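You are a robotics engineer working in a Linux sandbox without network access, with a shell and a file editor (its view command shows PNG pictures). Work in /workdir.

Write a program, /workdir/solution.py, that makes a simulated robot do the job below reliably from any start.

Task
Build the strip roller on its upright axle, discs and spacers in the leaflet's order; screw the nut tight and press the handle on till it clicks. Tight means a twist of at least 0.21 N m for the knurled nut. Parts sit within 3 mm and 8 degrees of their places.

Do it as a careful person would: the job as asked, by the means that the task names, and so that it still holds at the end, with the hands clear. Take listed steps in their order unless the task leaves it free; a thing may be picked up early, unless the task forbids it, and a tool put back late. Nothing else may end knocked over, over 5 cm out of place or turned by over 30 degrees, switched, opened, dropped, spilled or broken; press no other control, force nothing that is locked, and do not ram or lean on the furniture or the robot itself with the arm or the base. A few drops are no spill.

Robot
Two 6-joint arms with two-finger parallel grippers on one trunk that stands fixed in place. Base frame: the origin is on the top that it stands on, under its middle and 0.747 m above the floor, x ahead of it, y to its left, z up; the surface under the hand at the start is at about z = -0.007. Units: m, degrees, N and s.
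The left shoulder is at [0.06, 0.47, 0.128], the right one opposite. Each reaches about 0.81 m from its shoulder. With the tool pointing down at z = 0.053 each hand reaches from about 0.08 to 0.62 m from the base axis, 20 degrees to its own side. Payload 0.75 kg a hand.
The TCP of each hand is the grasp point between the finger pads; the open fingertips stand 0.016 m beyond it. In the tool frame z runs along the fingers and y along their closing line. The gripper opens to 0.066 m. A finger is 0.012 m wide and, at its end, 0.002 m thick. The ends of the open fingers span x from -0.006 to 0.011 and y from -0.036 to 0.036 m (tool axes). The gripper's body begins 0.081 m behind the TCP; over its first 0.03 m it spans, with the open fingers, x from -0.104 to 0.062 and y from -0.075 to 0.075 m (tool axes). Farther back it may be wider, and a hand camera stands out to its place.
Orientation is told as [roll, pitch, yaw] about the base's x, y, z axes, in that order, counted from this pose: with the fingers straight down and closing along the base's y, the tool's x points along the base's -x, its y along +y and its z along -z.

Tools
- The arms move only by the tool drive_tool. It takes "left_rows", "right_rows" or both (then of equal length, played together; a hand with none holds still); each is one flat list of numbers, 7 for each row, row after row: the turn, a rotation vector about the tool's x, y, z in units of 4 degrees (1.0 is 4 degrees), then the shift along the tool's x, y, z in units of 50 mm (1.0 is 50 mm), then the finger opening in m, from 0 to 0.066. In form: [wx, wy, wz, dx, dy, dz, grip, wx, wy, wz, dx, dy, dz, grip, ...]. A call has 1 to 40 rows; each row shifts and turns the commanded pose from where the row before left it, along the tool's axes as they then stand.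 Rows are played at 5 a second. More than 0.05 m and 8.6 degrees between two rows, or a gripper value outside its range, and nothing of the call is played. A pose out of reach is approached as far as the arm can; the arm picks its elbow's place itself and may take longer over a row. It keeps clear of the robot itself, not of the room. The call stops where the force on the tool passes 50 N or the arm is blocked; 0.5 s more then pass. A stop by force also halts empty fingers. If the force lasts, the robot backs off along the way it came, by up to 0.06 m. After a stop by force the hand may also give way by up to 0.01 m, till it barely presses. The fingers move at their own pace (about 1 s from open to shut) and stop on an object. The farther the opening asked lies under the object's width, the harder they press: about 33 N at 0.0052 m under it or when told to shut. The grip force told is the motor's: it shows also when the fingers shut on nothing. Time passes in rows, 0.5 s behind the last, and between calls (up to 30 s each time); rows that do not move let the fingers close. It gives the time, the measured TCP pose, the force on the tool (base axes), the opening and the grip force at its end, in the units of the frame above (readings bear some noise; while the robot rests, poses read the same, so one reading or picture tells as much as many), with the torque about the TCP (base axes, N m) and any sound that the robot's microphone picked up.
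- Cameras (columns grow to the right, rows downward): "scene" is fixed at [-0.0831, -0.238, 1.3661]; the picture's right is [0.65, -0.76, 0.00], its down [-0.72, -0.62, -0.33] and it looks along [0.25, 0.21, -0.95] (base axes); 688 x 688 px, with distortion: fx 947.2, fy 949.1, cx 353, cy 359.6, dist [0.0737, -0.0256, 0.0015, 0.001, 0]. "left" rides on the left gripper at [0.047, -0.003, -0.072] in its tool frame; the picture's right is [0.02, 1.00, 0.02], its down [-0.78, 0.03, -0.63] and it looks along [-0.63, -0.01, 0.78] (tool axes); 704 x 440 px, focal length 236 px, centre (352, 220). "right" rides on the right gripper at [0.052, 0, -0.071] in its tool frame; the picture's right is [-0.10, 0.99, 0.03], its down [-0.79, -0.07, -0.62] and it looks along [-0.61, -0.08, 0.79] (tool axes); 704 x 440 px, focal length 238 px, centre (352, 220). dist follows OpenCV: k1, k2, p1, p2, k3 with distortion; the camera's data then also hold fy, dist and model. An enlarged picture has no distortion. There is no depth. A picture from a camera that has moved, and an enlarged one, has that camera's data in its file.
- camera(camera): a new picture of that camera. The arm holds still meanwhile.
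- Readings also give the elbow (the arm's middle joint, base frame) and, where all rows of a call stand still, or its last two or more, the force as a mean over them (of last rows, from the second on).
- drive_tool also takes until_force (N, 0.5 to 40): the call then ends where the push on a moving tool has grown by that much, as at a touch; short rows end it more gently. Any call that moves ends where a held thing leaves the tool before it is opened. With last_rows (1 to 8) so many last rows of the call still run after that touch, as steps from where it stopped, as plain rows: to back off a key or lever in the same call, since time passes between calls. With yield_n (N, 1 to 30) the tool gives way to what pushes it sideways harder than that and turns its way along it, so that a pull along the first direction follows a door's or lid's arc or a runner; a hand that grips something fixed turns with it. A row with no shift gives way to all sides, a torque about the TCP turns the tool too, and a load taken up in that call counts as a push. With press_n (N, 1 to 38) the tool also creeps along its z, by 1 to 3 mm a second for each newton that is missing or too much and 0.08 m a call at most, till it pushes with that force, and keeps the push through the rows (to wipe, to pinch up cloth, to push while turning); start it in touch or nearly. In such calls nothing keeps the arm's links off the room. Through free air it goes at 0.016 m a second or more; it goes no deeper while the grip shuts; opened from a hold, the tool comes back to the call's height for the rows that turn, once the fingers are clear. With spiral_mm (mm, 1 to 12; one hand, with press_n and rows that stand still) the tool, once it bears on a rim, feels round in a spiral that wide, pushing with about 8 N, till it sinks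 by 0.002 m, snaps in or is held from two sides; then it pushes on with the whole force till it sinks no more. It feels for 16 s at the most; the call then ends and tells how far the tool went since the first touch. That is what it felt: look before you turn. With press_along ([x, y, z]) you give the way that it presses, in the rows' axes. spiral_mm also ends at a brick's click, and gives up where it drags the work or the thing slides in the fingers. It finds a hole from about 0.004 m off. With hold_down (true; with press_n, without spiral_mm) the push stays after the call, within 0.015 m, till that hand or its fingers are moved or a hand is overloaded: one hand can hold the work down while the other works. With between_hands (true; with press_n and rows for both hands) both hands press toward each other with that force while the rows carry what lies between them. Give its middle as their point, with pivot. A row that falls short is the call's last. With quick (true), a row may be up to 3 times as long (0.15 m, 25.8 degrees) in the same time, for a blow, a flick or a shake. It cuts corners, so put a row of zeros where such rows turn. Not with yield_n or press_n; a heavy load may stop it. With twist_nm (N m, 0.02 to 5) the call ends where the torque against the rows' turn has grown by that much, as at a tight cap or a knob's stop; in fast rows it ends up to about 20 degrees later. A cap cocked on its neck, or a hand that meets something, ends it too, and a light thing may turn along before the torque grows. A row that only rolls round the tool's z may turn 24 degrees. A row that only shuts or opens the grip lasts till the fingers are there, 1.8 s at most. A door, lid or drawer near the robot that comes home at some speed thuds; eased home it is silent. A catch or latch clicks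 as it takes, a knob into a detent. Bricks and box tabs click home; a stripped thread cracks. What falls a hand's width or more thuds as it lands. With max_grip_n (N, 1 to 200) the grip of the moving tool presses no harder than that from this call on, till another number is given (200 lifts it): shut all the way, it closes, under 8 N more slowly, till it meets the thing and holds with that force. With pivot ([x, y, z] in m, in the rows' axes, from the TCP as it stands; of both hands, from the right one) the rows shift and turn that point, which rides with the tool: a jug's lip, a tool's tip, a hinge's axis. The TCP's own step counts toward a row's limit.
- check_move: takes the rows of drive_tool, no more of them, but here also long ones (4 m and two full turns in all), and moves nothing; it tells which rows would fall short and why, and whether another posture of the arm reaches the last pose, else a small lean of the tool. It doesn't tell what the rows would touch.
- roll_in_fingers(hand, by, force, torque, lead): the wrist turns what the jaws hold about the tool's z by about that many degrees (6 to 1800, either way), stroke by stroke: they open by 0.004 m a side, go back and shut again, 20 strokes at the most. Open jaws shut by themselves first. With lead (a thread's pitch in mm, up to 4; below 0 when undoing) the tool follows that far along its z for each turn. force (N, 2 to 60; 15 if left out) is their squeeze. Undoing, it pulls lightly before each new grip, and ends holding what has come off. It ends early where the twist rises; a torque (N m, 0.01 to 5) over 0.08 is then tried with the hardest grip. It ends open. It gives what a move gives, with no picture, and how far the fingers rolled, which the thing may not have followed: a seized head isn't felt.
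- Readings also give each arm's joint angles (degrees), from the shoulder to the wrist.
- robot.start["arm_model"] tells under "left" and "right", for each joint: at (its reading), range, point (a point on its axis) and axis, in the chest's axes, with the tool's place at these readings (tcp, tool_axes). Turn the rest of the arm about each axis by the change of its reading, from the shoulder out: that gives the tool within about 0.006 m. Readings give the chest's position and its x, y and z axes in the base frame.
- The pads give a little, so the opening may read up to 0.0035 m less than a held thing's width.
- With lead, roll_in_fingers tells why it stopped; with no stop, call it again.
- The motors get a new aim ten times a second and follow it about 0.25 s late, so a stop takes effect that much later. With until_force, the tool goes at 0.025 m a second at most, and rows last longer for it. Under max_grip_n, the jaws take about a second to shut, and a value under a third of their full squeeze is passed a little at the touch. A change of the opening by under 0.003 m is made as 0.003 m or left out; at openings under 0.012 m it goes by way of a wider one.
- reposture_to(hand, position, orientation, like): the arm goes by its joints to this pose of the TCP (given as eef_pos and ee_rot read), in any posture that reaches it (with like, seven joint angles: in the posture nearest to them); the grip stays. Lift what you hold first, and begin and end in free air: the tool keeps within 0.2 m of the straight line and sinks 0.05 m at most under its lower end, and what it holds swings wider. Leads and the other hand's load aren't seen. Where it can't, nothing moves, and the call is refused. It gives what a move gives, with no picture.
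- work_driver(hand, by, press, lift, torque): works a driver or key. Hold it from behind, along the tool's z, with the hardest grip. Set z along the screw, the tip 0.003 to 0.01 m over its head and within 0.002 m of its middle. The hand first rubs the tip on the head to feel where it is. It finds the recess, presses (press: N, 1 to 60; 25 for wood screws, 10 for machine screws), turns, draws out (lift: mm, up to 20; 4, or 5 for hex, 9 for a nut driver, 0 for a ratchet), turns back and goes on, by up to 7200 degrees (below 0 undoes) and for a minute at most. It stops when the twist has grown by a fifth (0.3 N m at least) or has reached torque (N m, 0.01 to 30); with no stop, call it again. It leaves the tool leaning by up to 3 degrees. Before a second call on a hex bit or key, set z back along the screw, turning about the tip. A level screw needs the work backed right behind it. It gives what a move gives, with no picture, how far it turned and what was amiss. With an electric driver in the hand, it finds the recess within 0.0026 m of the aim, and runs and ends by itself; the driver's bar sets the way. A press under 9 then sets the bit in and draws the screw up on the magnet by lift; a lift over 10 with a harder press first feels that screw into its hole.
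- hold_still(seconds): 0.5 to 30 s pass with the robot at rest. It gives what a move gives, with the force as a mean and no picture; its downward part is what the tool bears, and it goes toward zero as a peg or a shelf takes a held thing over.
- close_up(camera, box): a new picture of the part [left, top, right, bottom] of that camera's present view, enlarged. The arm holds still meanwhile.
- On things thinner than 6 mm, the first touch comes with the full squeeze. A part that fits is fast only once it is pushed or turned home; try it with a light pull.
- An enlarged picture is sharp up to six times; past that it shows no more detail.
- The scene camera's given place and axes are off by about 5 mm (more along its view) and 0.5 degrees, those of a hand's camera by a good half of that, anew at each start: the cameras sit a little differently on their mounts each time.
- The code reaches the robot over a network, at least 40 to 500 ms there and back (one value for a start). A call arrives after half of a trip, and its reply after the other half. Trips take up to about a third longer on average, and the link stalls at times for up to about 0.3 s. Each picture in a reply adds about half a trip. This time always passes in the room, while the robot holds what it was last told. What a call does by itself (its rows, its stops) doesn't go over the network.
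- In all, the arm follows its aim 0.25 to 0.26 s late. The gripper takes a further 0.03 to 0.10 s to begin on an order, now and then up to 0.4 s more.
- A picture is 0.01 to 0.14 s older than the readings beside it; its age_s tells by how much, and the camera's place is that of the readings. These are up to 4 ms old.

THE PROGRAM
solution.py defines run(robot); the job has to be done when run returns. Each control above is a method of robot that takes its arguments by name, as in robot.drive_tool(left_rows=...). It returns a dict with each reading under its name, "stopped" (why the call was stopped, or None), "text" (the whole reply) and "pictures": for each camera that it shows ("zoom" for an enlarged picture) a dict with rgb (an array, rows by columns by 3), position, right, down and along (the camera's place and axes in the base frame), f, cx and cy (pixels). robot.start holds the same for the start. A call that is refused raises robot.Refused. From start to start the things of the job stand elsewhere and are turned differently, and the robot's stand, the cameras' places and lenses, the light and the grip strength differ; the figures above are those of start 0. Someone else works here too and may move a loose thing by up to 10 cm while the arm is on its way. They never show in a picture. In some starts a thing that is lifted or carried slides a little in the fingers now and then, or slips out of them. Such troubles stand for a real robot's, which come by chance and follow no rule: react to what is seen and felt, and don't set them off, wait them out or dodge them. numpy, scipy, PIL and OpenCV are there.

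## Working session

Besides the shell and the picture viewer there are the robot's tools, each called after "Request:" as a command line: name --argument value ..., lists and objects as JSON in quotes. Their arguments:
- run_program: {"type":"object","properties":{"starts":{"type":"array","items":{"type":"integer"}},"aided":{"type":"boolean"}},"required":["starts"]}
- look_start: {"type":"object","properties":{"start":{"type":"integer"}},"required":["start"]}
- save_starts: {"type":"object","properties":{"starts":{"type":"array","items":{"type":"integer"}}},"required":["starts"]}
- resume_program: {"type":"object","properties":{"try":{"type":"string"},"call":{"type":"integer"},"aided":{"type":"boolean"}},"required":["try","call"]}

Start 0 reads:
clock: 0.0
left_eef_pos: [0.3168, 0.1555, 0.2719]
left_ee_rot: [0.9, 0.9, -0.3]
left_contact_force: [-0.1, -1.2, 0.3]
left_wrist_torque: [0.02, 0.02, -0.04]
left_width: 0.066
left_grip_force: 0.0
left_joint angles: [50.7, 11.2, 0.0, 67.1, 0.2, 103.0, 50.4]
left_elbow: [0.134, 0.3799, 0.411]
right_eef_pos: [0.2769, -0.0759, 0.2716]
right_ee_rot: [-0.9, 0.8, 0.7]
right_contact_force: [0.0, -0.4, 0.5]
right_wrist_torque: [-0.02, -0.03, -0.01]
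right_width: 0.066
right_grip_force: 0.2
right_joint angles: [61.0, 21.9, 0.0, 51.2, 0.3, 108.1, 60.4]
right_elbow: [0.1409, -0.3241, 0.3841]
chest position: [0.0, 0.0, 0.1281]
chest axes: [[1.0, -0.0004, 0.0], [0.0004, 1.0, 0.0], [0.0, 0.0, 1.0]]
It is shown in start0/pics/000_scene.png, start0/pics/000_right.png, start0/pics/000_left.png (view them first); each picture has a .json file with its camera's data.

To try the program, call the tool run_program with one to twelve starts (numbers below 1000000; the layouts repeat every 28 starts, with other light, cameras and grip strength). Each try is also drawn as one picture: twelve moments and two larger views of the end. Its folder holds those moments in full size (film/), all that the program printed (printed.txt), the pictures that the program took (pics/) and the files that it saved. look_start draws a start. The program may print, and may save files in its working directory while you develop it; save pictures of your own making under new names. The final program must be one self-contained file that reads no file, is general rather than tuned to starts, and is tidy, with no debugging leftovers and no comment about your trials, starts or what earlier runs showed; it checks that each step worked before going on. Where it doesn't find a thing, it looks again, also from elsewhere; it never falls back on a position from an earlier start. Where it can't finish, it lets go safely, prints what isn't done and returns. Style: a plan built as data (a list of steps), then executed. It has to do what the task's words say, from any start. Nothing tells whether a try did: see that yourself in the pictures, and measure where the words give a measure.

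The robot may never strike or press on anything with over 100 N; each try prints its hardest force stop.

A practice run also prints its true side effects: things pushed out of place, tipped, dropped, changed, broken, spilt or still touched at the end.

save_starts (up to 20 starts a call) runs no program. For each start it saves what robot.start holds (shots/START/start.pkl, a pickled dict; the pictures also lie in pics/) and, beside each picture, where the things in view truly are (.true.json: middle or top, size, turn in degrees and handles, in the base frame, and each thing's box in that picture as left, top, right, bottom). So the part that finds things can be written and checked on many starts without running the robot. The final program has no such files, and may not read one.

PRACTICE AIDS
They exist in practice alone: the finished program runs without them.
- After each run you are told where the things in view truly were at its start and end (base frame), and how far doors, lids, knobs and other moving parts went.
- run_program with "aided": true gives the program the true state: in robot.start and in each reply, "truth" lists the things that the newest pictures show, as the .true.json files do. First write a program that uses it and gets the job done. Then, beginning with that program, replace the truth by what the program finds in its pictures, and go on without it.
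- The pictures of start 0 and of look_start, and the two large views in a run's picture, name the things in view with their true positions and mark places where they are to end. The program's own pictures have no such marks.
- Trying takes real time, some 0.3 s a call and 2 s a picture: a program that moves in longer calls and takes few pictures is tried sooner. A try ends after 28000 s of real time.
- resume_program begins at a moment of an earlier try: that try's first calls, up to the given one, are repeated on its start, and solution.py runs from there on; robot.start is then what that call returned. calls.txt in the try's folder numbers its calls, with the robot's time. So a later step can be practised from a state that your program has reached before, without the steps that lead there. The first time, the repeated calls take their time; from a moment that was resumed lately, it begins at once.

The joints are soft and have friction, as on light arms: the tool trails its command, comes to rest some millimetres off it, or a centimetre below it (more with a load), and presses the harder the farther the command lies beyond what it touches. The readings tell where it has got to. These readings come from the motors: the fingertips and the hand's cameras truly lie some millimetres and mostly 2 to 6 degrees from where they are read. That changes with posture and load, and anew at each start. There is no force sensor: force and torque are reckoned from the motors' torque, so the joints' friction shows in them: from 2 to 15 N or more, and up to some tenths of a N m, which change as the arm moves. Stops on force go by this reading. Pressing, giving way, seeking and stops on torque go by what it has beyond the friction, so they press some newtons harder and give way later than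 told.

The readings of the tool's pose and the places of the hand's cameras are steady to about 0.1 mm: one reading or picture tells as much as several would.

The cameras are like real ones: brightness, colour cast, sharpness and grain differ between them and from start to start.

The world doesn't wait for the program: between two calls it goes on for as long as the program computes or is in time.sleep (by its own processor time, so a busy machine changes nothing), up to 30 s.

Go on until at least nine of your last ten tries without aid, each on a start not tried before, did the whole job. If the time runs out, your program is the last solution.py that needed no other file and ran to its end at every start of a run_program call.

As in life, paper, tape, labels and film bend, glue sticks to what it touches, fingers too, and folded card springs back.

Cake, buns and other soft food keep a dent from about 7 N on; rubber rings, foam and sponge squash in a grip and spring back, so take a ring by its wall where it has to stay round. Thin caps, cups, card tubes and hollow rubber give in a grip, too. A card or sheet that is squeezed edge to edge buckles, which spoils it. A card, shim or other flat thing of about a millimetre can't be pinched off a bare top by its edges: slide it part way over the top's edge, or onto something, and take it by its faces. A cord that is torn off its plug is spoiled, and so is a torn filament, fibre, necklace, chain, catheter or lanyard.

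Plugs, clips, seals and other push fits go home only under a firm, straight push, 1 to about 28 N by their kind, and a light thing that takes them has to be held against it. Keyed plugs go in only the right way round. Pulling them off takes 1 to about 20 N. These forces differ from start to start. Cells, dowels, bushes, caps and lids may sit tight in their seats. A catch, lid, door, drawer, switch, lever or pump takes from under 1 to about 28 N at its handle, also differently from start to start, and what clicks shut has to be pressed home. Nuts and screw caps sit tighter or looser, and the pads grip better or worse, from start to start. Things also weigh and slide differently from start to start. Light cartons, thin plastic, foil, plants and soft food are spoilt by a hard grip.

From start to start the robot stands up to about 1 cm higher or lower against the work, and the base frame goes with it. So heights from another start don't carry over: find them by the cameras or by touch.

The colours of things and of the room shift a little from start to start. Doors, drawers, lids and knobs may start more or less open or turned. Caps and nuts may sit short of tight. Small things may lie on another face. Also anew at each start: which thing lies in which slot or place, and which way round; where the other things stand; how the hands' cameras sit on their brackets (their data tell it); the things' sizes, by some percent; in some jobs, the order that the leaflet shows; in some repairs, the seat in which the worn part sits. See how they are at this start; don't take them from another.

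```bash
cd /workdir && ls -laR . | head -50 && for f in start0/pics/*.json; do echo $f; cat $f; echo; done; nproc; free -g; python3 -V; python3 -c "import cv2, scipy, numpy; print(cv2.__version__, scipy.__version__, numpy.__version__)"
```

```text
.:
total 16
drwxr-xr-x  4 agent agent 4096 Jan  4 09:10 .
drwxr-xr-x 22 root  root  4096 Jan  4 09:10 ..
drwxr-xr-x  2 agent agent 4096 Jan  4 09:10 pics
drwxr-xr-x  3 agent agent 4096 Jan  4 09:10 start0

./pics:
total 8
drwxr-xr-x 2 agent agent 4096 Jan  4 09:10 .
drwxr-xr-x 4 agent agent 4096 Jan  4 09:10 ..

./start0:
total 12
drwxr-xr-x 3 agent agent 4096 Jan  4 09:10 .
drwxr-xr-x 4 agent agent 4096 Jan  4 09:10 ..
drwxr-xr-x 2 agent agent 4096 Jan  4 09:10 pics

./start0/pics:
total 1448
drwxr-xr-x 2 agent agent   4096 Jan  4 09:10 .
drwxr-xr-x 3 agent agent   4096 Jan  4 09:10 ..
-rw-r--r-- 1 agent agent    198 Jan  1  1970 000_left.json
-rw-r--r-- 1 agent agent 360530 Jan  1  1970 000_left.png
-rw-r--r-- 1 agent agent    201 Jan  1  1970 000_right.json
-rw-r--r-- 1 agent agent 457806 Jan  1  1970 000_right.png
-rw-r--r-- 1 agent agent    276 Jan  1  1970 000_scene.json
-rw-r--r-- 1 agent agent 635021 Jan  1  1970 000_scene.png
start0/pics/000_left.json
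{"position": [0.2713, 0.151, 0.3454], "right": [-0.0126, 0.9999, -0.0076], "down": [0.7858, 0.0146, 0.6183], "along": [0.6183, 0.0018, -0.7859], "f": 236.5, "cx": 352.0, "cy": 220.0, "age_s": 0.029}
start0/pics/000_right.json
{"position": [0.2256, -0.0759, 0.3423], "right": [0.0925, 0.9948, -0.0432], "down": [0.7942, -0.0476, 0.6059], "along": [0.6006, -0.0904, -0.7944], "f": 237.7, "cx": 352.0, "cy": 220.0, "age_s": 0.041}
start0/pics/000_scene.json
{"position": [-0.0831, -0.238, 1.3661], "right": [0.6539, -0.7566, 0.0], "down": [-0.7155, -0.6183, -0.3252], "along": [0.2461, 0.2127, -0.9456], "f": 947.2, "cx": 353.0, "cy": 359.6, "fy": 949.1, "dist": [0.0737, -0.0256, 0.0015, 0.001, 0], "model": "radial", "age_s": 0.028}
2
               total        used        free      shared  buff/cache   available
Mem:               3           0           3           0           0           3
Swap:              0           0           0
Python 3.13.15
4.12.0 1.16.1 2.3.5
```

View /workdir/start0/pics/000_scene.png

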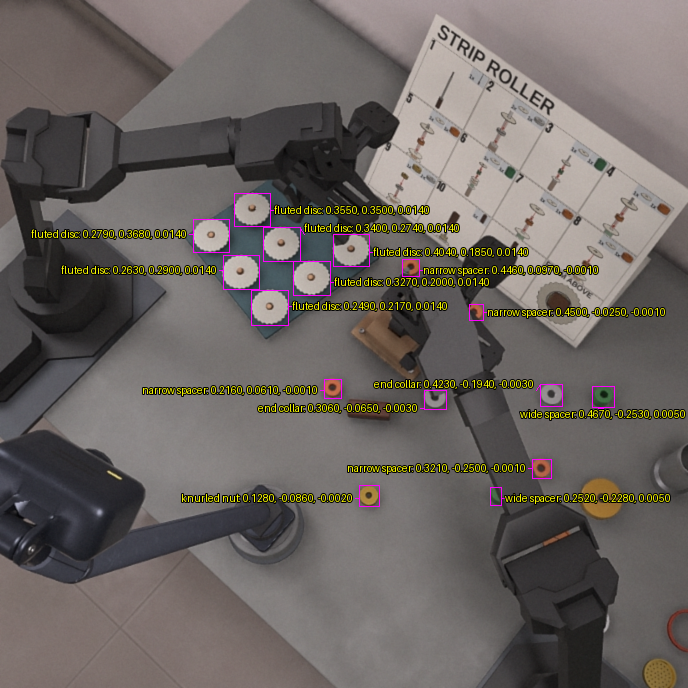

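View /workdir/start0/pics/000_right.png

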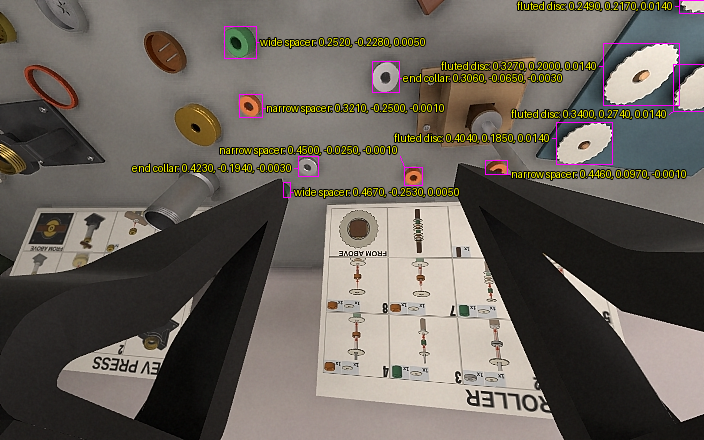

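View /workdir/start0/pics/000_left.png

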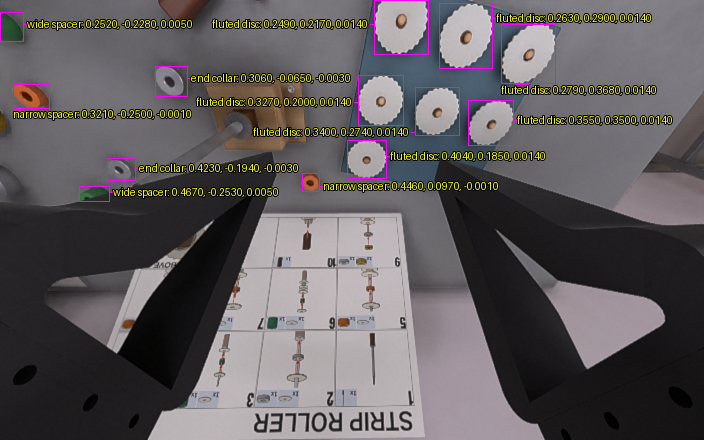

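Request:
save_starts --starts '[0,1,2,3,4,5,6,7,8,9,10,11,12,13]'

```text
shots/0: start.pkl, pics/000_scene.true.json, pics/000_right.true.json, pics/000_left.true.json
shots/1: start.pkl, pics/000_scene.true.json, pics/000_right.true.json, pics/000_left.true.json
shots/2: start.pkl, pics/000_scene.true.json, pics/000_right.true.json, pics/000_left.true.json
shots/3: start.pkl, pics/000_scene.true.json, pics/000_right.true.json, pics/000_left.true.json
shots/4: start.pkl, pics/000_scene.true.json, pics/000_right.true.json, pics/000_left.true.json
shots/5: start.pkl, pics/000_scene.true.json, pics/000_right.true.json, pics/000_left.true.json
shots/6: start.pkl, pics/000_scene.true.json, pics/000_right.true.json, pics/000_left.true.json
shots/7: start.pkl, pics/000_scene.true.json, pics/000_right.true.json, pics/000_left.true.json
shots/8: start.pkl, pics/000_scene.true.json, pics/000_right.true.json, pics/000_left.true.json
shots/9: start.pkl, pics/000_scene.true.json, pics/000_right.true.json, pics/000_left.true.json
shots/10: start.pkl, pics/000_scene.true.json, pics/000_right.true.json, pics/000_left.true.json
shots/11: start.pkl, pics/000_scene.true.json, pics/000_right.true.json, pics/000_left.true.json
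shots/12: start.pkl, pics/000_scene.true.json, pics/000_right.true.json, pics/000_left.true.json
shots/13: start.pkl, pics/000_scene.true.json, pics/000_right.true.json, pics/000_left.true.json
```

```bash
cd /workdir && ls shots/0 shots/0/pics; cat shots/0/pics/000_scene.true.json; echo; cat shots/0/pics/000_left.true.json; python3 -c "
import pickle
s=pickle.load(open('shots/0/start.pkl','rb'))
for k,v in s.items():
    if k=='pictures':
        for c,p in v.items(): print(c,{a:(b if a!='rgb' else b.shape) for a,b in p.items()})
    else: print(k,v)
"
```

```text
shots/0:
pics
start.pkl

shots/0/pics:
000_left.json
000_left.png
000_left.true.json
000_right.json
000_right.png
000_right.true.json
000_scene.json
000_scene.png
000_scene.true.json
{"time_s": 0.0, "things": [{"name": "end collar", "centre": [0.306, -0.065, -0.003], "size": [0.033, 0.033, 0.008], "yaw": 25.0, "tilt": 0, "foot_top_z": [-0.007, 0.001], "box": [424, 390, 446, 409]}, {"name": "fluted disc", "centre": [0.249, 0.217, 0.014], "size": [0.057, 0.057, 0.005], "yaw": 71.0, "tilt": 0, "foot_top_z": [0.011, 0.016], "box": [251, 290, 288, 325]}, {"name": "wide spacer", "centre": [0.467, -0.253, 0.005], "size": [0.026, 0.026, 0.024], "yaw": 122.0, "tilt": 0, "foot_top_z": [-0.007, 0.017], "box": [592, 386, 614, 407]}, {"name": "fluted disc", "centre": [0.263, 0.29, 0.014], "size": [0.057, 0.057, 0.005], "yaw": -88.0, "tilt": 0, "foot_top_z": [0.011, 0.016], "box": [223, 255, 259, 289]}, {"name": "narrow spacer", "centre": [0.446, 0.097, -0.001], "size": [0.026, 0.026, 0.012], "yaw": 154.0, "tilt": 0, "foot_top_z": [-0.007, 0.005], "box": [402, 259, 419, 276]}, {"name": "fluted disc", "centre": [0.279, 0.368, 0.014], "size": [0.057, 0.057, 0.005], "yaw": -89.0, "tilt": 0, "foot_top_z": [0.011, 0.016], "box":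 [193, 219, 229, 252]}, {"name": "narrow spacer", "centre": [0.45, -0.025, -0.001], "size": [0.026, 0.026, 0.012], "yaw": 50.0, "tilt": 0, "foot_top_z": [-0.007, 0.005], "box": [469, 304, 483, 320]}, {"name": "fluted disc", "centre": [0.327, 0.2, 0.014], "size": [0.057, 0.057, 0.005], "yaw": 87.0, "tilt": 0, "foot_top_z": [0.011, 0.016], "box": [293, 261, 330, 295]}, {"name": "wide spacer", "centre": [0.252, -0.228, 0.005], "size": [0.026, 0.026, 0.024], "yaw": -4.0, "tilt": 0, "foot_top_z": [-0.007, 0.017], "box": [490, 487, 501, 505]}, {"name": "fluted disc", "centre": [0.34, 0.274, 0.014], "size": [0.057, 0.057, 0.005], "yaw": 99.0, "tilt": 0, "foot_top_z": [0.011, 0.016], "box": [263, 227, 300, 261]}, {"name": "narrow spacer", "centre": [0.216, 0.061, -0.001], "size": [0.026, 0.026, 0.012], "yaw": -140.0, "tilt": 0, "foot_top_z": [-0.007, 0.005], "box": [324, 379, 341, 398]}, {"name": "fluted disc", "centre": [0.355, 0.35, 0.014], "size": [0.057, 0.057, 0.005], "yaw": -86.0, "tilt": 0, "foot_top_z": [0.011, 0.016], "box": [234, 193, 270, 226]}, {"name": "narrow spacer", "centre": [0.321, -0.25, -0.001], "size": [0.026, 0.026, 0.012], "yaw": -95.0, "tilt": 0, "foot_top_z": [-0.007, 0.005], "box": [532, 459, 551, 478]}, {"name": "fluted disc", "centre": [0.404, 0.185, 0.014], "size": [0.057, 0.057, 0.005], "yaw": 76.0, "tilt": 0, "foot_top_z": [0.011, 0.016], "box": [333, 234, 369, 266]}, {"name": "end collar", "centre": [0.423, -0.194, -0.003], "size": [0.033, 0.033, 0.008], "yaw": 82.0, "tilt": 0, "foot_top_z": [-0.007, 0.001], "box": [540, 384, 562, 406]}, {"name": "knurled nut", "centre": [0.128, -0.086, -0.002], "size": [0.029, 0.029, 0.011], "yaw": 156.0, "tilt": 0, "foot_top_z": [-0.007, 0.004], "box": [359, 485, 379, 506]}]}
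{"time_s": 0.0, "things": [{"name": "end collar", "centre": [0.306, -0.065, -0.003], "size": [0.033, 0.033, 0.008], "yaw": 25.0, "tilt": 0, "foot_top_z": [-0.007, 0.001], "box": [155, 66, 187, 96]}, {"name": "fluted disc", "centre": [0.249, 0.217, 0.014], "size": [0.057, 0.057, 0.005], "yaw": 71.0, "tilt": 0, "foot_top_z": [0.011, 0.016], "box": [374, 0, 428, 54]}, {"name": "wide spacer", "centre": [0.467, -0.253, 0.005], "size": [0.026, 0.026, 0.024], "yaw": 122.0, "tilt": 0, "foot_top_z": [-0.007, 0.017], "box": [79, 186, 109, 201]}, {"name": "fluted disc", "centre": [0.263, 0.29, 0.014], "size": [0.057, 0.057, 0.005], "yaw": -88.0, "tilt": 0, "foot_top_z": [0.011, 0.016], "box": [439, 3, 492, 68]}, {"name": "narrow spacer", "centre": [0.446, 0.097, -0.001], "size": [0.026, 0.026, 0.012], "yaw": 154.0, "tilt": 0, "foot_top_z": [-0.007, 0.005], "box": [302, 173, 319, 191]}, {"name": "fluted disc", "centre": [0.279, 0.368, 0.014], "size": [0.057, 0.057, 0.005], "yaw": -89.0, "tilt": 0, "foot_top_z": [0.011, 0.016], "box": [501, 24, 555, 83]}, {"name": "narrow spacer", "centre": [0.45, -0.025, -0.001], "size": [0.026, 0.026, 0.012], "yaw": 50.0, "tilt": 0, "foot_top_z": [-0.007, 0.005]}, {"name": "fluted disc", "centre": [0.327, 0.2, 0.014], "size": [0.057, 0.057, 0.005], "yaw": 87.0, "tilt": 0, "foot_top_z": [0.011, 0.016], "box": [358, 75, 403, 125]}, {"name": "wide spacer", "centre": [0.252, -0.228, 0.005], "size": [0.026, 0.026, 0.024], "yaw": -4.0, "tilt": 0, "foot_top_z": [-0.007, 0.017], "box": [0, 12, 23, 41]}, {"name": "fluted disc", "centre": [0.34, 0.274, 0.014], "size": [0.057, 0.057, 0.005], "yaw": 99.0, "tilt": 0, "foot_top_z": [0.011, 0.016], "box": [415, 87, 459, 135]}, {"name": "narrow spacer", "centre": [0.216, 0.061, -0.001], "size": [0.026, 0.026, 0.012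], "yaw": -140.0, "tilt": 0, "foot_top_z": [-0.007, 0.005]}, {"name": "fluted disc", "centre": [0.355, 0.35, 0.014], "size": [0.057, 0.057, 0.005], "yaw": -86.0, "tilt": 0, "foot_top_z": [0.011, 0.016], "box": [468, 100, 513, 145]}, {"name": "narrow spacer", "centre": [0.321, -0.25, -0.001], "size": [0.026, 0.026, 0.012], "yaw": -95.0, "tilt": 0, "foot_top_z": [-0.007, 0.005], "box": [13, 84, 49, 108]}, {"name": "fluted disc", "centre": [0.404, 0.185, 0.014], "size": [0.057, 0.057, 0.005], "yaw": 76.0, "tilt": 0, "foot_top_z": [0.011, 0.016], "box": [347, 140, 386, 178]}, {"name": "end collar", "centre": [0.423, -0.194, -0.003], "size": [0.033, 0.033, 0.008], "yaw": 82.0, "tilt": 0, "foot_top_z": [-0.007, 0.001], "box": [107, 158, 135, 180]}, {"name": "knurled nut", "centre": [0.128, -0.086, -0.002], "size": [0.029, 0.029, 0.011], "yaw": 156.0, "tilt": 0, "foot_top_z": [-0.007, 0.004]}]}stopped None
text clock: 0.0
left_eef_pos: [0.3168, 0.1555, 0.2719]
left_ee_rot: [0.9, 0.9, -0.3]
left_contact_force: [-0.1, -1.2, 0.3]
left_wrist_torque: [0.02, 0.02, -0.04]
left_width: 0.066
left_grip_force: 0.0
left_joint angles: [50.7, 11.2, 0.0, 67.1, 0.2, 103.0, 50.4]
left_elbow: [0.134, 0.3799, 0.411]
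right_eef_pos: [0.2769, -0.0759, 0.2716]
right_ee_rot: [-0.9, 0.8, 0.7]
right_contact_force: [0.0, -0.4, 0.5]
right_wrist_torque: [-0.02, -0.03, -0.01]
right_width: 0.066
right_grip_force: 0.2
right_joint angles: [61.0, 21.9, 0.0, 51.2, 0.3, 108.1, 60.4]
right_elbow: [0.1409, -0.3241, 0.3841]
chest position: [0.0, 0.0, 0.1281]
chest axes: [[1.0, -0.0004, 0.0], [0.0004, 1.0, 0.0], [0.0, 0.0, 1.0]]
clock 0.0
left_eef_pos [0.3168, 0.1555, 0.2719]
left_ee_rot [0.9, 0.9, -0.3]
left_contact_force [-0.1, -1.2, 0.3]
left_wrist_torque [0.02, 0.02, -0.04]
left_width 0.066
left_grip_force 0.0
left_joint angles [50.7, 11.2, 0.0, 67.1, 0.2, 103.0, 50.4]
left_elbow [0.134, 0.3799, 0.411]
right_eef_pos [0.2769, -0.0759, 0.2716]
right_ee_rot [-0.9, 0.8, 0.7]
right_contact_force [0.0, -0.4, 0.5]
right_wrist_torque [-0.02, -0.03, -0.01]
right_width 0.066
right_grip_force 0.2
right_joint angles [61.0, 21.9, 0.0, 51.2, 0.3, 108.1, 60.4]
right_elbow [0.1409, -0.3241, 0.3841]
chest position [0.0, 0.0, 0.1281]
chest axes [[1.0, -0.0004, 0.0], [0.0004, 1.0, 0.0], [0.0, 0.0, 1.0]]
scene {'position': array([-0.0831, -0.238 ,  1.3661]), 'right': array([ 0.6539, -0.7566,  0.    ]), 'down': array([-0.7155, -0.6183, -0.3252]), 'along': array([ 0.2461,  0.2127, -0.9456]), 'f': 947.2, 'cx': 353.0, 'cy': 359.6, 'fy': 949.1, 'dist': array([ 0.0737, -0.0256,  0.0015,  0.001 ,  0.    ]), 'model': 'radial', 'age_s': 0.028, 'rgb': (688, 688, 3)}
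right {'position': array([ 0.2256, -0.0759,  0.3423]), 'right': array([ 0.0925,  0.9948, -0.0432]), 'down': array([ 0.7942, -0.0476,  0.6059]), 'along': array([ 0.6006, -0.0904, -0.7944]), 'f': 237.7, 'cx': 352.0, 'cy': 220.0, 'age_s': 0.041, 'rgb': (440, 704, 3)}
left {'position': array([0.2713, 0.151 , 0.3454]), 'right': array([-0.0126,  0.9999, -0.0076]), 'down': array([0.7858, 0.0146, 0.6183]), 'along': array([ 0.6183,  0.0018, -0.7859]), 'f': 236.5, 'cx': 352.0, 'cy': 220.0, 'age_s': 0.029, 'rgb': (440, 704, 3)}
arm_model {'left': {'at': [50.69, 11.19, 0.0, 67.14, 0.16, 102.97, 50.38], 'range': [[-175.0, 175.0], [-104.0, 70.0], [0.0, 0.0], [2.0, 178.0], [-175.0, 175.0], [-105.0, 126.0], [-175.0, 175.0]], 'point': [[0.06, 0.47, -0.048], [0.06, 0.47, 0.0], [0.06, 0.47, 0.0], [0.1339, 0.3798, 0.2828], [0.258, 0.2282, 0.3233], [0.32, 0.1524, 0.3435], [0.3183, 0.1541, 0.2388]], 'axis': [[0.0, 0.0, -1.0], [0.7738, 0.6335, 0.0], [0.0, 0.0, 0.0], [0.7738, 0.6335, 0.0], [-0.6204, 0.7577, -0.2024], [0.7741, 0.633, -0.0028], [0.0165, -0.0157, 0.9997]], 'slides': [False, False, False, False, False, False, False], 'tcp': [0.3168, 0.1556, 0.1438], 'tool_axes': [[-0.9999, 0.0051, 0.0158], [0.0054, 0.9999, 0.0157], [-0.0157, 0.0157, -0.9998]]}, 'right': {'at': [61.03, 21.91, 0.0, 51.2, 0.34, 108.11, 60.39], 'range': [[-175.0, 175.0], [-104.0, 70.0], [0.0, 0.0], [2.0, 178.0], [-175.0, 175.0], [-105.0, 126.0], [-175.0, 175.0]], 'point': [[0.06, -0.47, -0.048], [0.06, -0.47, 0.0], [0.06, -0.47, 0.0], [0.141, -0.3237, 0.2561], [0.2337, -0.1563, 0.3142], [0.28, -0.0726, 0.3433], [0.2784, -0.0742, 0.2386]], 'axis': [[0.0, 0.0, 1.0], [-0.8749, 0.4844, 0.0], [0.0, 0.0, 0.0], [-0.8749, 0.4844, 0.0], [0.4635, 0.8371, 0.2905], [-0.8757, 0.4829, 0.0058], [-0.0153, -0.0159, -0.9998]], 'slides':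 [False, False, False, False, False, False, False], 'tcp': [0.2771, -0.0757, 0.1436], 'tool_axes': [[-0.9998, -0.0121, 0.0147], [-0.0123, 0.9998, -0.0157], [-0.0145, -0.0159, -0.9998]]}}
```

Request:
save_starts --starts '[14,15,16,17,18,19,20,21,22,23,24,25,26,27]'

```text
shots/14: start.pkl, pics/000_scene.true.json, pics/000_right.true.json, pics/000_left.true.json
shots/15: start.pkl, pics/000_scene.true.json, pics/000_right.true.json, pics/000_left.true.json
shots/16: start.pkl, pics/000_scene.true.json, pics/000_right.true.json, pics/000_left.true.json
shots/17: start.pkl, pics/000_scene.true.json, pics/000_right.true.json, pics/000_left.true.json
shots/18: start.pkl, pics/000_scene.true.json, pics/000_right.true.json, pics/000_left.true.json
shots/19: start.pkl, pics/000_scene.true.json, pics/000_right.true.json, pics/000_left.true.json
shots/20: start.pkl, pics/000_scene.true.json, pics/000_right.true.json, pics/000_left.true.json
shots/21: start.pkl, pics/000_scene.true.json, pics/000_right.true.json, pics/000_left.true.json
shots/22: start.pkl, pics/000_scene.true.json, pics/000_right.true.json, pics/000_left.true.json
shots/23: start.pkl, pics/000_scene.true.json, pics/000_right.true.json, pics/000_left.true.json
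shots/24: start.pkl, pics/000_scene.true.json, pics/000_right.true.json, pics/000_left.true.json
shots/25: start.pkl, pics/000_scene.true.json, pics/000_right.true.json, pics/000_left.true.json
shots/26: start.pkl, pics/000_scene.true.json, pics/000_right.true.json, pics/000_left.true.json
shots/27: start.pkl, pics/000_scene.true.json, pics/000_right.true.json, pics/000_left.true.json
```

```bash
cd /workdir && mkdir -p v && cat > mont.py <<'E'
import sys, cv2, numpy as np
def mont(ims, cols, out, scale=1.0, labels=None):
    ims=[cv2.imread(i) if isinstance(i,str) else i for i in ims]
    ims=[cv2.resize(i,None,fx=scale,fy=scale,interpolation=cv2.INTER_AREA if scale<1 else cv2.INTER_CUBIC) if scale!=1 else i.copy() for i in ims]
    h=max(i.shape[0] for i in ims); w=max(i.shape[1] for i in ims)
    rows=(len(ims)+cols-1)//cols
    M=np.zeros((rows*h,cols*w,3),np.uint8)
    for k,i in enumerate(ims):
        if i.ndim==2: i=cv2.cvtColor(i,cv2.COLOR_GRAY2BGR)
        i=np.ascontiguousarray(i)
        if labels: cv2.putText(i,str(labels[k]),(4,16),0,0.55,(0,255,255),2)
        M[k//cols*h:k//cols*h+i.shape[0],k%cols*w:k%cols*w+i.shape[1]]=i
    cv2.imwrite(out,M)
if __name__=='__main__':
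    mont(sys.argv[4:],int(sys.argv[2]),sys.argv[1],float(sys.argv[3]),[s.split('/')[-1][:-4] for s in sys.argv[4:]])
E
python3 -c "
from mont import *
for a in range(0,28,6):
    r=list(range(a,min(28,a+6)))
    mont([f'shots/{i}/pics/000_scene.png' for i in r],3,f'v/m{a}.png',0.9,r)
"
```

```text
(no output)
```

View /workdir/v/m0.png

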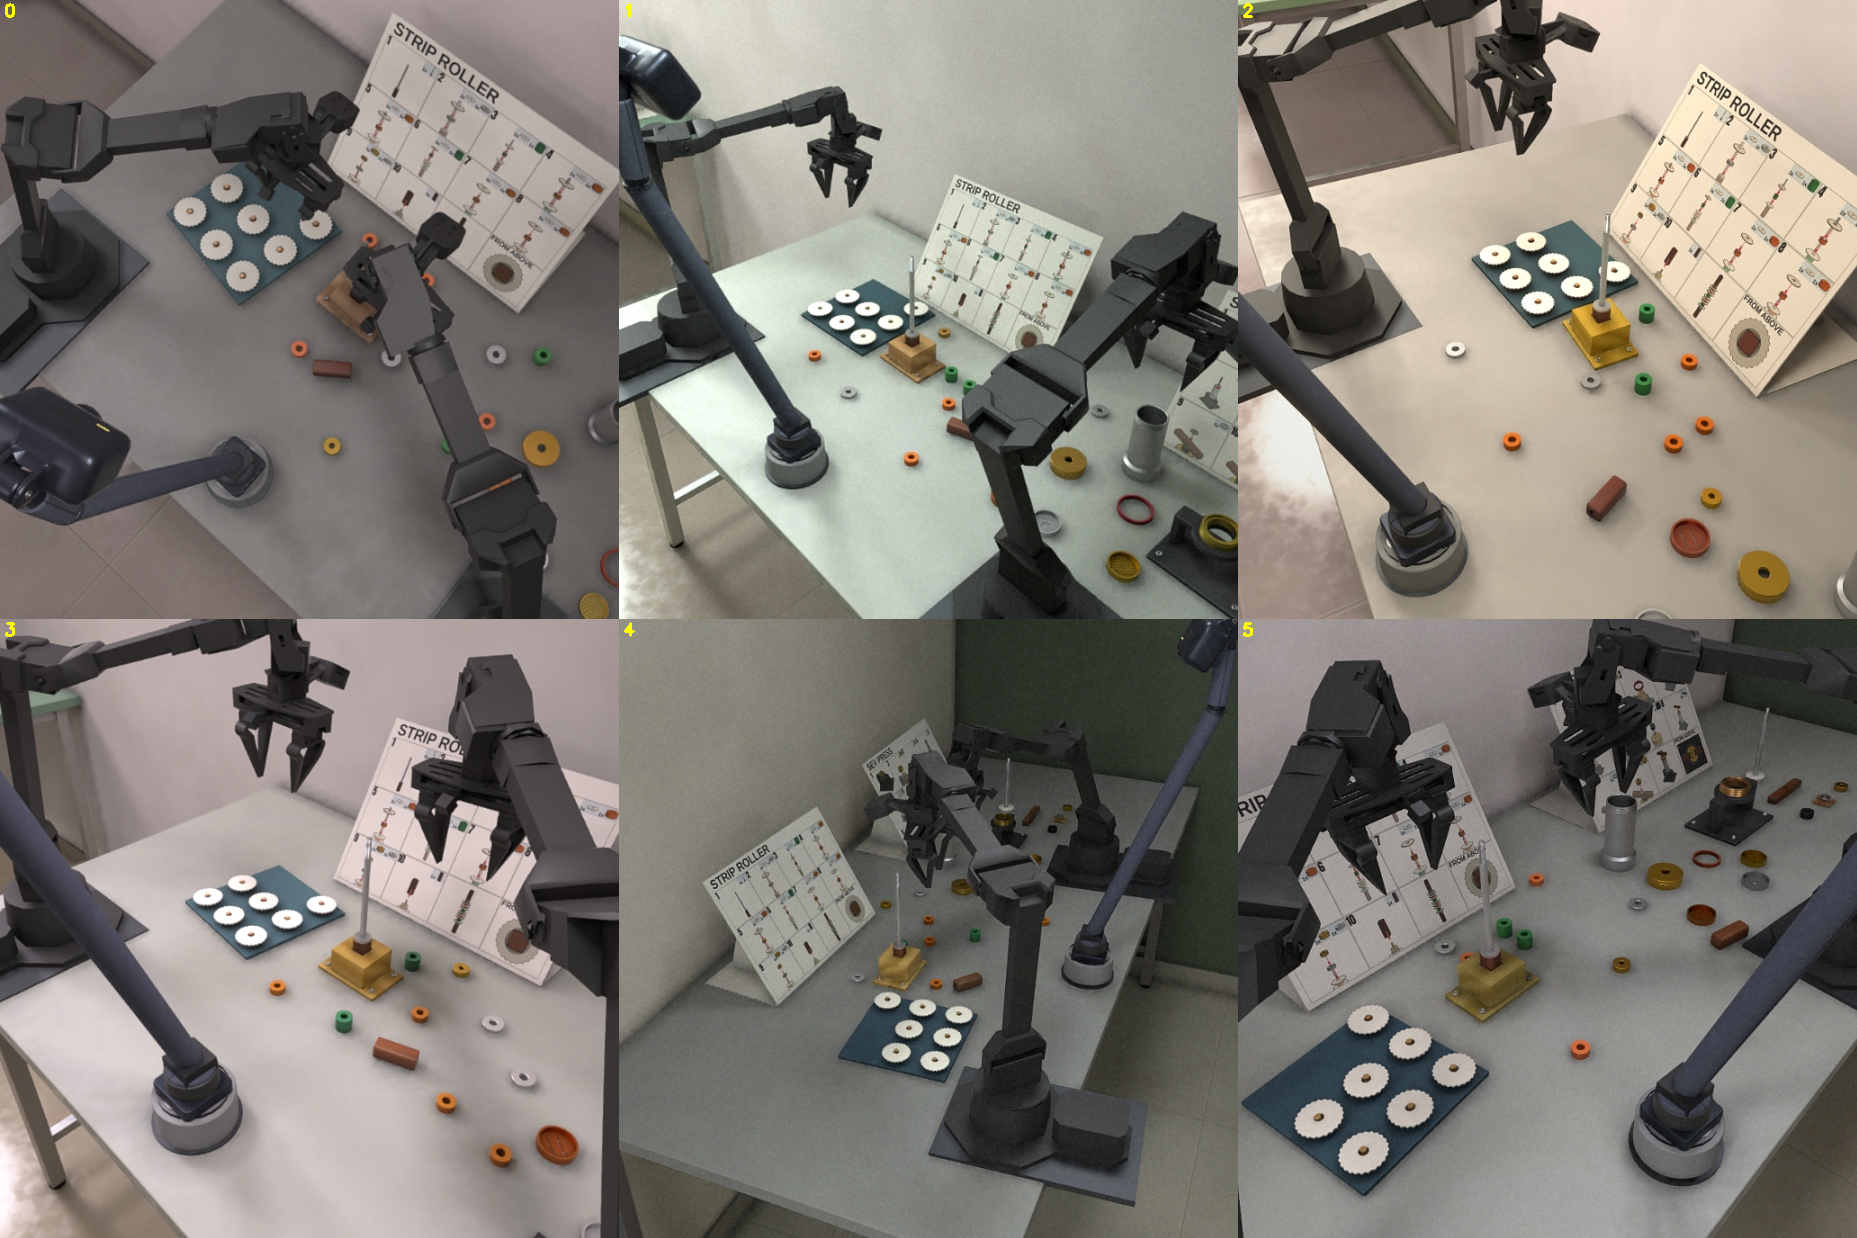

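View /workdir/v/m6.png

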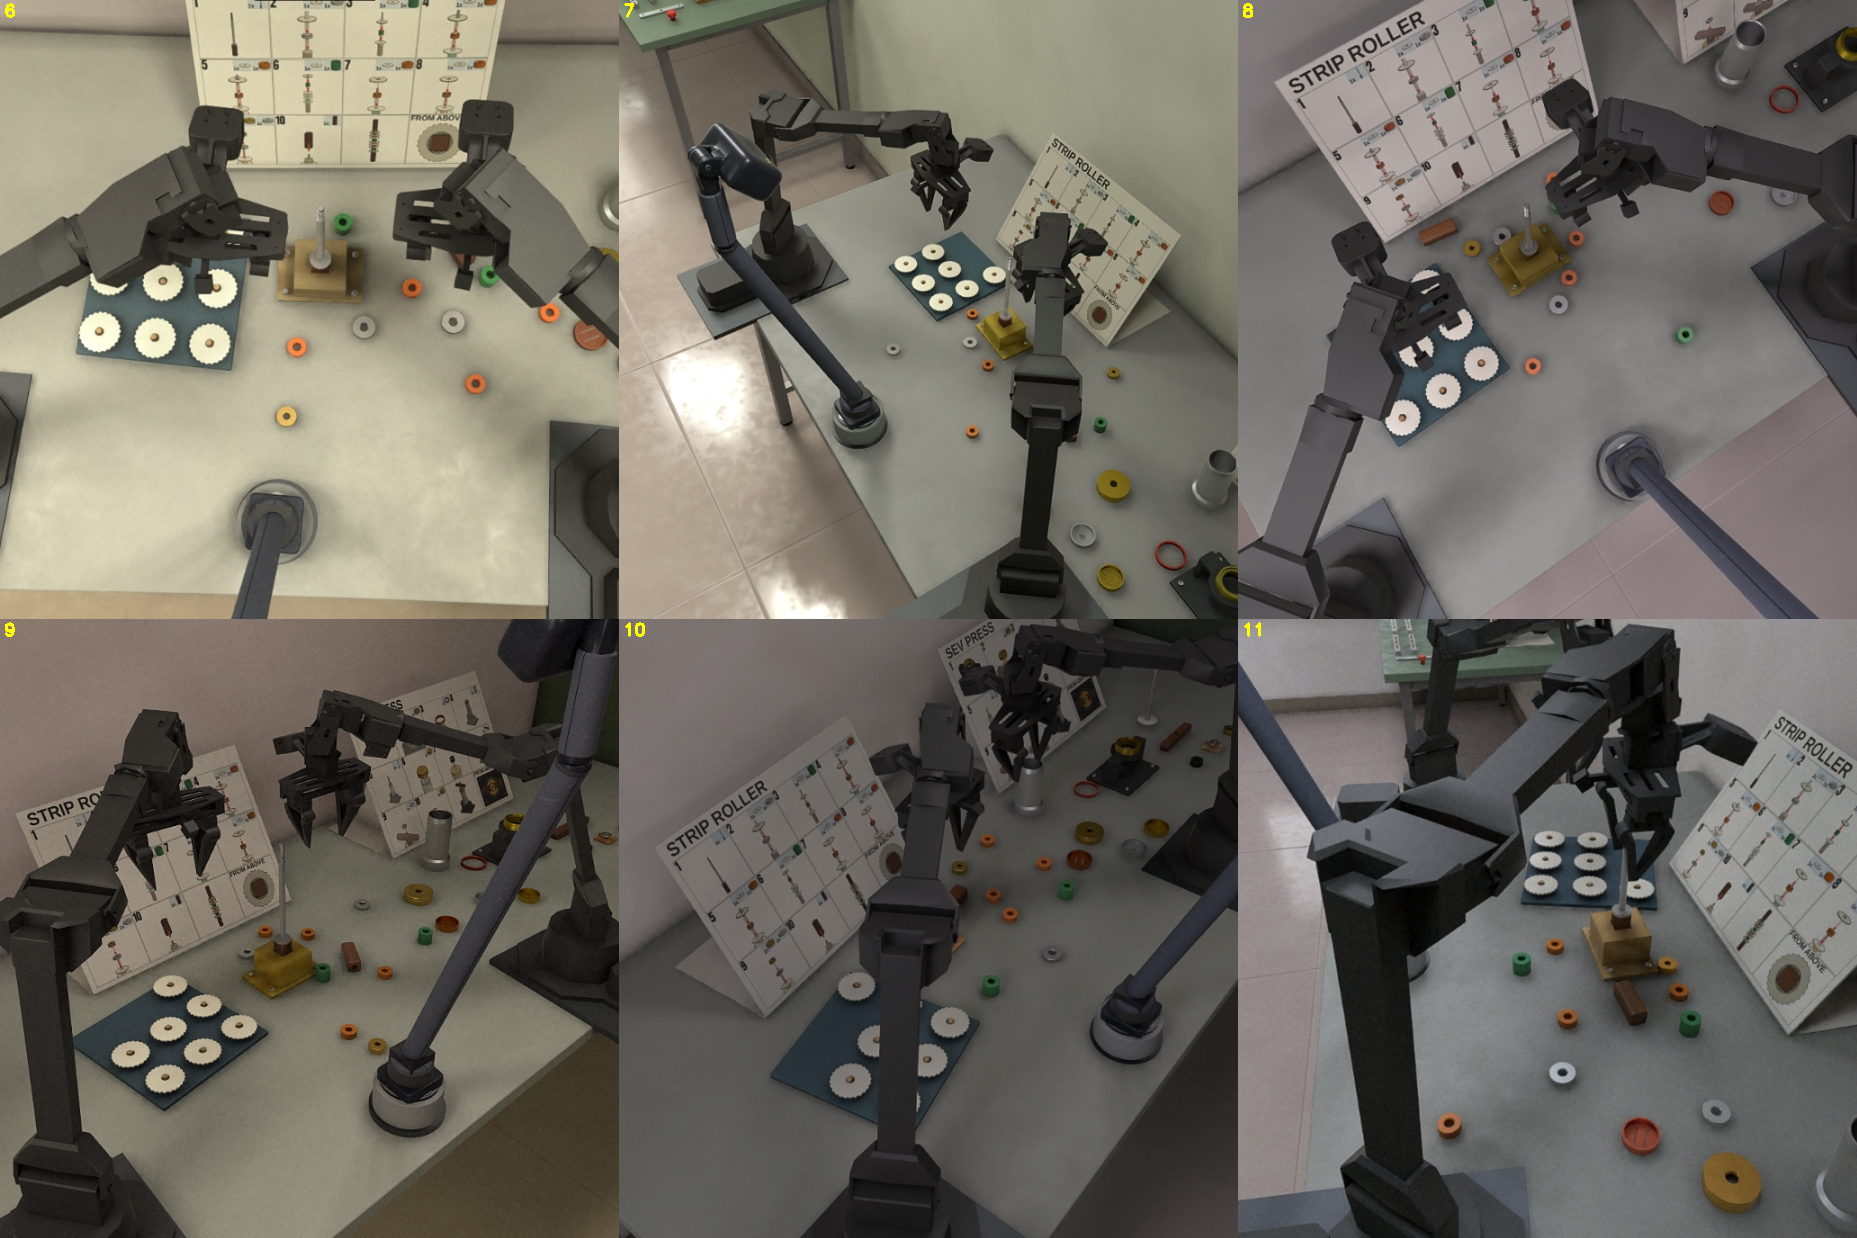

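```bash
cd /workdir && cat > tr.py <<'E'
import json,glob,collections,pickle,numpy as np
def truth(i):
    T={}
    for f in glob.glob(f'shots/{i}/pics/*.true.json'):
        for t in json.load(open(f))['things']:
            T[(t['name'],tuple(t.get('centre',t.get('top',[]))))]=t
    return list(T.values())
if __name__=='__main__':
    A=collections.defaultdict(list)
    for i in range(28):
        T=truth(i)
        s=pickle.load(open(f'shots/{i}/start.pkl','rb'))
        print(i,dict(collections.Counter(t['name'][:6] for t in T)), s['scene']['position'].round(2), round(s['scene']['f']))
        for t in T: A[t['name']].append(t)
    for n,L in A.items():
        c=np.array([t['centre'] for t in L]); z=np.array([t['size'] for t in L])
        print(n,len(L),c.min(0),c.max(0),z.min(0),z.max(0),set(t['tilt'] for t in L), set(k for t in L for k in t))
E
python3 tr.py; python3 -c "
from tr import *
for i in range(28):
    for t in truth(i):
        if t['name'] not in ('end collar','fluted disc','wide spacer','narrow spacer','knurled nut'): t.pop('box',0);print(i,t)
"
```

```text
5 {'name': 'roller handle', 'centre': [0.191, -0.361, 0.006], 'size': [0.025, 0.025, 0.061], 'yaw': 82.0, 'tilt': 91, 'foot_top_z': [-0.007, 0.019]}Traceback (most recent call last):
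  File "/workdir/tr.py", line 13, in <module>
    print(i,dict(collections.Counter(t['name'][:6] for t in T)), s['scene']['position'].round(2), round(s['scene']['f']))
                                                                 ~^^^^^^^^^
KeyError: 'scene'
```

Request:
look_start --start 2

```text
clock: 0.0
left_eef_pos: [0.2999, 0.2932, 0.3412]
left_ee_rot: [0.5, 0.8, 0.0]
left_contact_force: [-0.4, 0.5, 0.3]
left_wrist_torque: [0.0, 0.0, 0.0]
left_width: 0.066
left_grip_force: 0.1
left_joint angles: [36.3, -7.2, 0.0, 76.2, 0.1, 112.0, 36.3]
left_elbow: [0.0769, 0.4569, 0.4331]
right_eef_pos: [0.3003, -0.4693, 0.3237]
right_ee_rot: [-0.1, 1.0, 0.0]
right_contact_force: [-0.2, -0.7, 0.4]
right_wrist_torque: [0.01, 0.0, 0.04]
right_width: 0.066
right_grip_force: 0.0
right_joint angles: [0.3, -19.1, 0.0, 91.1, -0.1, 108.9, 0.2]
right_elbow: [0.018, -0.47, 0.431]
chest position: [-0.0, 0.0001, 0.128]
chest axes: [[1.0, 0.0, 0.0], [0.0, 1.0, 0.0], [0.0, 0.0, 1.0]]
pictures: runs/003_start2/pics/000_scene.png, runs/003_start2/pics/000_right.png, runs/003_start2/pics/000_left.png
```

```bash
cd /workdir && sed -i "s/s\['scene'\]/s['pictures']['scene']/g" tr.py && python3 tr.py; python3 -c "
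import pickle
for i in range(28):
    s=pickle.load(open(f'shots/{i}/start.pkl','rb'))
    print(i,s['left_eef_pos'],s['left_ee_rot'],s['right_eef_pos'],s['right_ee_rot'])
"
```

```text
0 {'end co': 2, 'fluted': 7, 'wide s': 2, 'narrow': 4, 'knurle': 1} [-0.08 -0.24  1.37] 947
1 {'end co': 2, 'fluted': 7, 'wide s': 2, 'narrow': 4, 'knurle': 1} [-0.47 -0.83  0.94] 823
2 {'end co': 2, 'fluted': 7, 'wide s': 2, 'narrow': 4, 'knurle': 1} [-0.16 -0.55  0.9 ] 919
3 {'end co': 2, 'fluted': 7, 'wide s': 2, 'narrow': 4, 'knurle': 1} [-0.27 -0.46  0.67] 730
4 {'end co': 2, 'fluted': 7, 'wide s': 2, 'narrow': 4, 'knurle': 1} [-0.13  1.48  1.01] 938
5 {'end co': 2, 'fluted': 7, 'wide s': 2, 'narrow': 3, 'knurle': 1, 'roller': 1} [-0.27  0.44  0.69] 779
6 {'end co': 2, 'fluted': 7, 'wide s': 2, 'narrow': 4, 'knurle': 1} [ 0.04 -0.05  1.03] 824
7 {'end co': 2, 'fluted': 7, 'wide s': 2, 'narrow': 4, 'knurle': 1} [-0.36 -0.89  1.4 ] 947
8 {'end co': 2, 'fluted': 7, 'wide s': 2, 'narrow': 4, 'knurle': 1} [0.11 0.1  1.07] 706
9 {'end co': 2, 'fluted': 7, 'wide s': 2, 'narrow': 4, 'knurle': 1} [-0.58  0.64  0.87] 919
10 {'end co': 2, 'fluted': 7, 'wide s': 2, 'narrow': 4, 'knurle': 1} [-0.29  0.83  1.05] 957
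11 {'end co': 2, 'fluted': 7, 'wide s': 2, 'narrow': 4, 'knurle': 1} [ 0.15 -0.77  0.65] 717
12 {'end co': 2, 'fluted': 7, 'wide s': 2, 'narrow': 4, 'knurle': 1} [-0.35 -0.52  0.76] 905
13 {'end co': 2, 'fluted': 7, 'wide s': 2, 'narrow': 4, 'knurle': 1} [-0.19 -0.37  1.01] 957
14 {'end co': 2, 'fluted': 7, 'wide s': 2, 'narrow': 4, 'knurle': 1} [-0.22  0.5   0.76] 741
15 {'end co': 2, 'fluted': 7, 'wide s': 2, 'narrow': 4, 'knurle': 1} [-0.5   0.65  1.5 ] 919
16 {'end co': 2, 'fluted': 7, 'wide s': 2, 'narrow': 4, 'knurle': 1} [-0.31 -0.47  0.66] 806
17 {'end co': 2, 'fluted': 7, 'wide s': 2, 'narrow': 4, 'knurle': 1} [-0.2  -0.52  0.93] 835
18 {'end co': 2, 'fluted': 7, 'wide s': 2, 'narrow': 4, 'knurle': 1} [-0.18  0.03  1.34] 947
19 {'end co': 2, 'fluted': 7, 'wide s': 2, 'narrow': 4, 'knurle': 1} [-0.22 -0.77  1.12] 957
20 {'end co': 2, 'fluted': 7, 'wide s': 2, 'narrow': 4, 'knurle': 1} [-0.25 -0.87  0.98] 928
21 {'end co': 2, 'fluted': 7, 'wide s': 2, 'narrow': 4, 'knurle': 1} [ 0.07 -0.29  1.02] 685
22 {'end co': 2, 'fluted': 7, 'wide s': 2, 'narrow': 4, 'knurle': 1} [-0.1   0.11  1.4 ] 928
23 {'end co': 2, 'fluted': 7, 'wide s': 2, 'narrow': 4, 'knurle': 1} [-0.28 -0.42  0.82] 795
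24 {'end co': 2, 'fluted': 7, 'wide s': 2, 'narrow': 4, 'knurle': 1} [-0.3  -0.47  1.16] 947
25 {'end co': 2, 'fluted': 7, 'wide s': 2, 'narrow': 4, 'knurle': 1} [-0.51 -0.62  1.06] 938
26 {'end co': 2, 'fluted': 7, 'wide s': 2, 'narrow': 4, 'knurle': 1} [-0.1   0.11  1.4 ] 957
27 {'end co': 2, 'fluted': 7, 'wide s': 2, 'narrow': 4, 'knurle': 1} [ 0.05 -0.39  1.32] 938
end collar 56 [ 0.136 -0.325 -0.006] [0.584 0.368 0.004] [0.03  0.03  0.007] [0.035 0.035 0.009] {0} {'centre', 'foot_top_z', 'tilt', 'name', 'size', 'box', 'yaw'}
fluted disc 196 [0.098 0.078 0.009] [0.515 0.542 0.021] [0.052 0.052 0.005] [0.06  0.06  0.005] {0} {'centre', 'foot_top_z', 'tilt', 'name', 'size', 'box', 'yaw'}
wide spacer 56 [ 0.119 -0.348  0.001] [0.502 0.247 0.012] [0.024 0.024 0.022] [0.028 0.028 0.026] {0} {'centre', 'foot_top_z', 'tilt', 'name', 'size', 'box', 'yaw'}
narrow spacer 111 [ 0.062 -0.357 -0.004] [0.599 0.345 0.006] [0.024 0.024 0.011] [0.028 0.028 0.013] {0} {'centre', 'foot_top_z', 'tilt', 'name', 'size', 'box', 'yaw'}
knurled nut 28 [ 0.119 -0.357 -0.005] [0.502 0.173 0.006] [0.026 0.026 0.01 ] [0.03  0.03  0.012] {0} {'centre', 'foot_top_z', 'tilt', 'name', 'size', 'box', 'yaw'}
roller handle 1 [ 0.191 -0.361  0.006] [ 0.191 -0.361  0.006] [0.025 0.025 0.061] [0.025 0.025 0.061] {91} {'centre', 'foot_top_z', 'tilt', 'name', 'size', 'yaw'}
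0 [0.3168, 0.1555, 0.2719] [0.9, 0.9, -0.3] [0.2769, -0.0759, 0.2716] [-0.9, 0.8, 0.7]
1 [0.3757, 0.3413, 0.2732] [0.5, 1.1, 0.0] [0.2999, -0.4701, 0.3236] [0.0, 1.0, 0.2]
2 [0.2999, 0.2932, 0.3412] [0.5, 0.8, 0.0] [0.3003, -0.4693, 0.3237] [-0.1, 1.0, 0.0]
3 [0.306, 0.1778, 0.2949] [0.9, 0.8, -0.2] [0.3356, -0.106, 0.2695] [-1.1, 0.8, 0.5]
4 [0.2811, 0.2165, 0.305] [0.8, 0.7, -0.1] [0.2819, -0.0548, 0.2664] [-1.1, 0.6, 0.6]
5 [0.3338, 0.1167, 0.2707] [1.0, 0.7, -0.3] [0.3026, -0.182, 0.2709] [-0.9, 0.9, 0.4]
6 [0.2783, 0.0776, 0.2759] [1.1, 0.6, -0.4] [0.3001, -0.1863, 0.2768] [-0.9, 0.9, 0.3]
7 [0.3024, 0.1844, 0.2674] [1.0, 0.8, -0.3] [0.3282, -0.1281, 0.2662] [-1.0, 0.9, 0.3]
8 [0.3069, 0.1765, 0.2747] [1.0, 0.8, -0.2] [0.3282, -0.1288, 0.2739] [-1.0, 0.8, 0.4]
9 [0.3079, 0.1761, 0.3042] [1.0, 0.8, -0.1] [0.3333, -0.1147, 0.2684] [-1.1, 0.9, 0.5]
10 [0.2775, 0.0806, 0.2784] [1.1, 0.7, -0.4] [0.312, -0.1646, 0.2792] [-0.9, 0.8, 0.3]
11 [0.2831, 0.0573, 0.2789] [1.1, 0.6, -0.4] [0.3029, -0.1818, 0.2803] [-0.8, 0.9, 0.3]
12 [0.3294, 0.4078, 0.3348] [0.4, 1.0, 0.0] [0.2998, -0.4702, 0.3237] [-0.1, 1.0, 0.0]
13 [0.2913, 0.3504, 0.3659] [0.6, 0.9, -0.1] [0.3002, -0.4706, 0.3239] [0.1, 1.0, -0.5]
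14 [0.3308, 0.1254, 0.2675] [1.0, 0.8, -0.3] [0.3113, -0.1663, 0.268] [-0.9, 0.9, 0.3]
15 [0.3142, 0.1626, 0.2642] [0.9, 0.8, -0.2] [0.3396, -0.0913, 0.263] [-1.0, 0.9, 0.5]
16 [0.31, 0.1712, 0.2789] [1.1, 0.9, -0.1] [0.2769, -0.0766, 0.2786] [-1.1, 0.6, 0.4]
17 [0.3341, 0.3974, 0.3285] [0.4, 1.0, 0.0] [0.3, -0.4696, 0.3237] [-0.1, 0.9, 0.5]
18 [0.3232, 0.1431, 0.2788] [1.1, 0.8, -0.4] [0.2685, -0.1028, 0.2798] [-0.9, 0.6, 0.4]
19 [0.3292, 0.1274, 0.2688] [1.0, 0.9, -0.4] [0.2753, -0.0828, 0.2686] [-1.1, 0.8, 0.5]
20 [0.298, 0.192, 0.2756] [1.0, 0.8, -0.1] [0.2724, -0.0913, 0.2743] [-1.1, 0.7, 0.5]
21 [0.2684, 0.1091, 0.2912] [1.1, 0.6, -0.3] [0.3406, -0.0897, 0.264] [-1.1, 0.9, 0.5]
22 [0.2672, 0.1111, 0.3128] [1.0, 0.6, -0.3] [0.32, -0.1477, 0.2767] [-0.9, 0.7, 0.3]
23 [0.3382, 0.247, 0.2741] [0.7, 0.8, -0.2] [0.281, -0.0597, 0.2726] [-1.1, 0.7, 0.5]
24 [0.3342, 0.2523, 0.2762] [0.7, 0.9, -0.1] [0.2867, -0.0294, 0.2717] [-0.9, 0.5, 0.6]
25 [0.3019, 0.2905, 0.3224] [0.7, 1.0, -0.2] [0.3001, -0.4694, 0.3241] [-0.1, 0.9, 0.3]
26 [0.3355, 0.1113, 0.2668] [1.0, 0.8, -0.3] [0.3169, -0.1538, 0.2666] [-1.0, 0.9, 0.5]
27 [0.2791, 0.0734, 0.273] [1.1, 0.7, -0.4] [0.3001, -0.1864, 0.309] [-0.9, 0.8, 0.3]
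```

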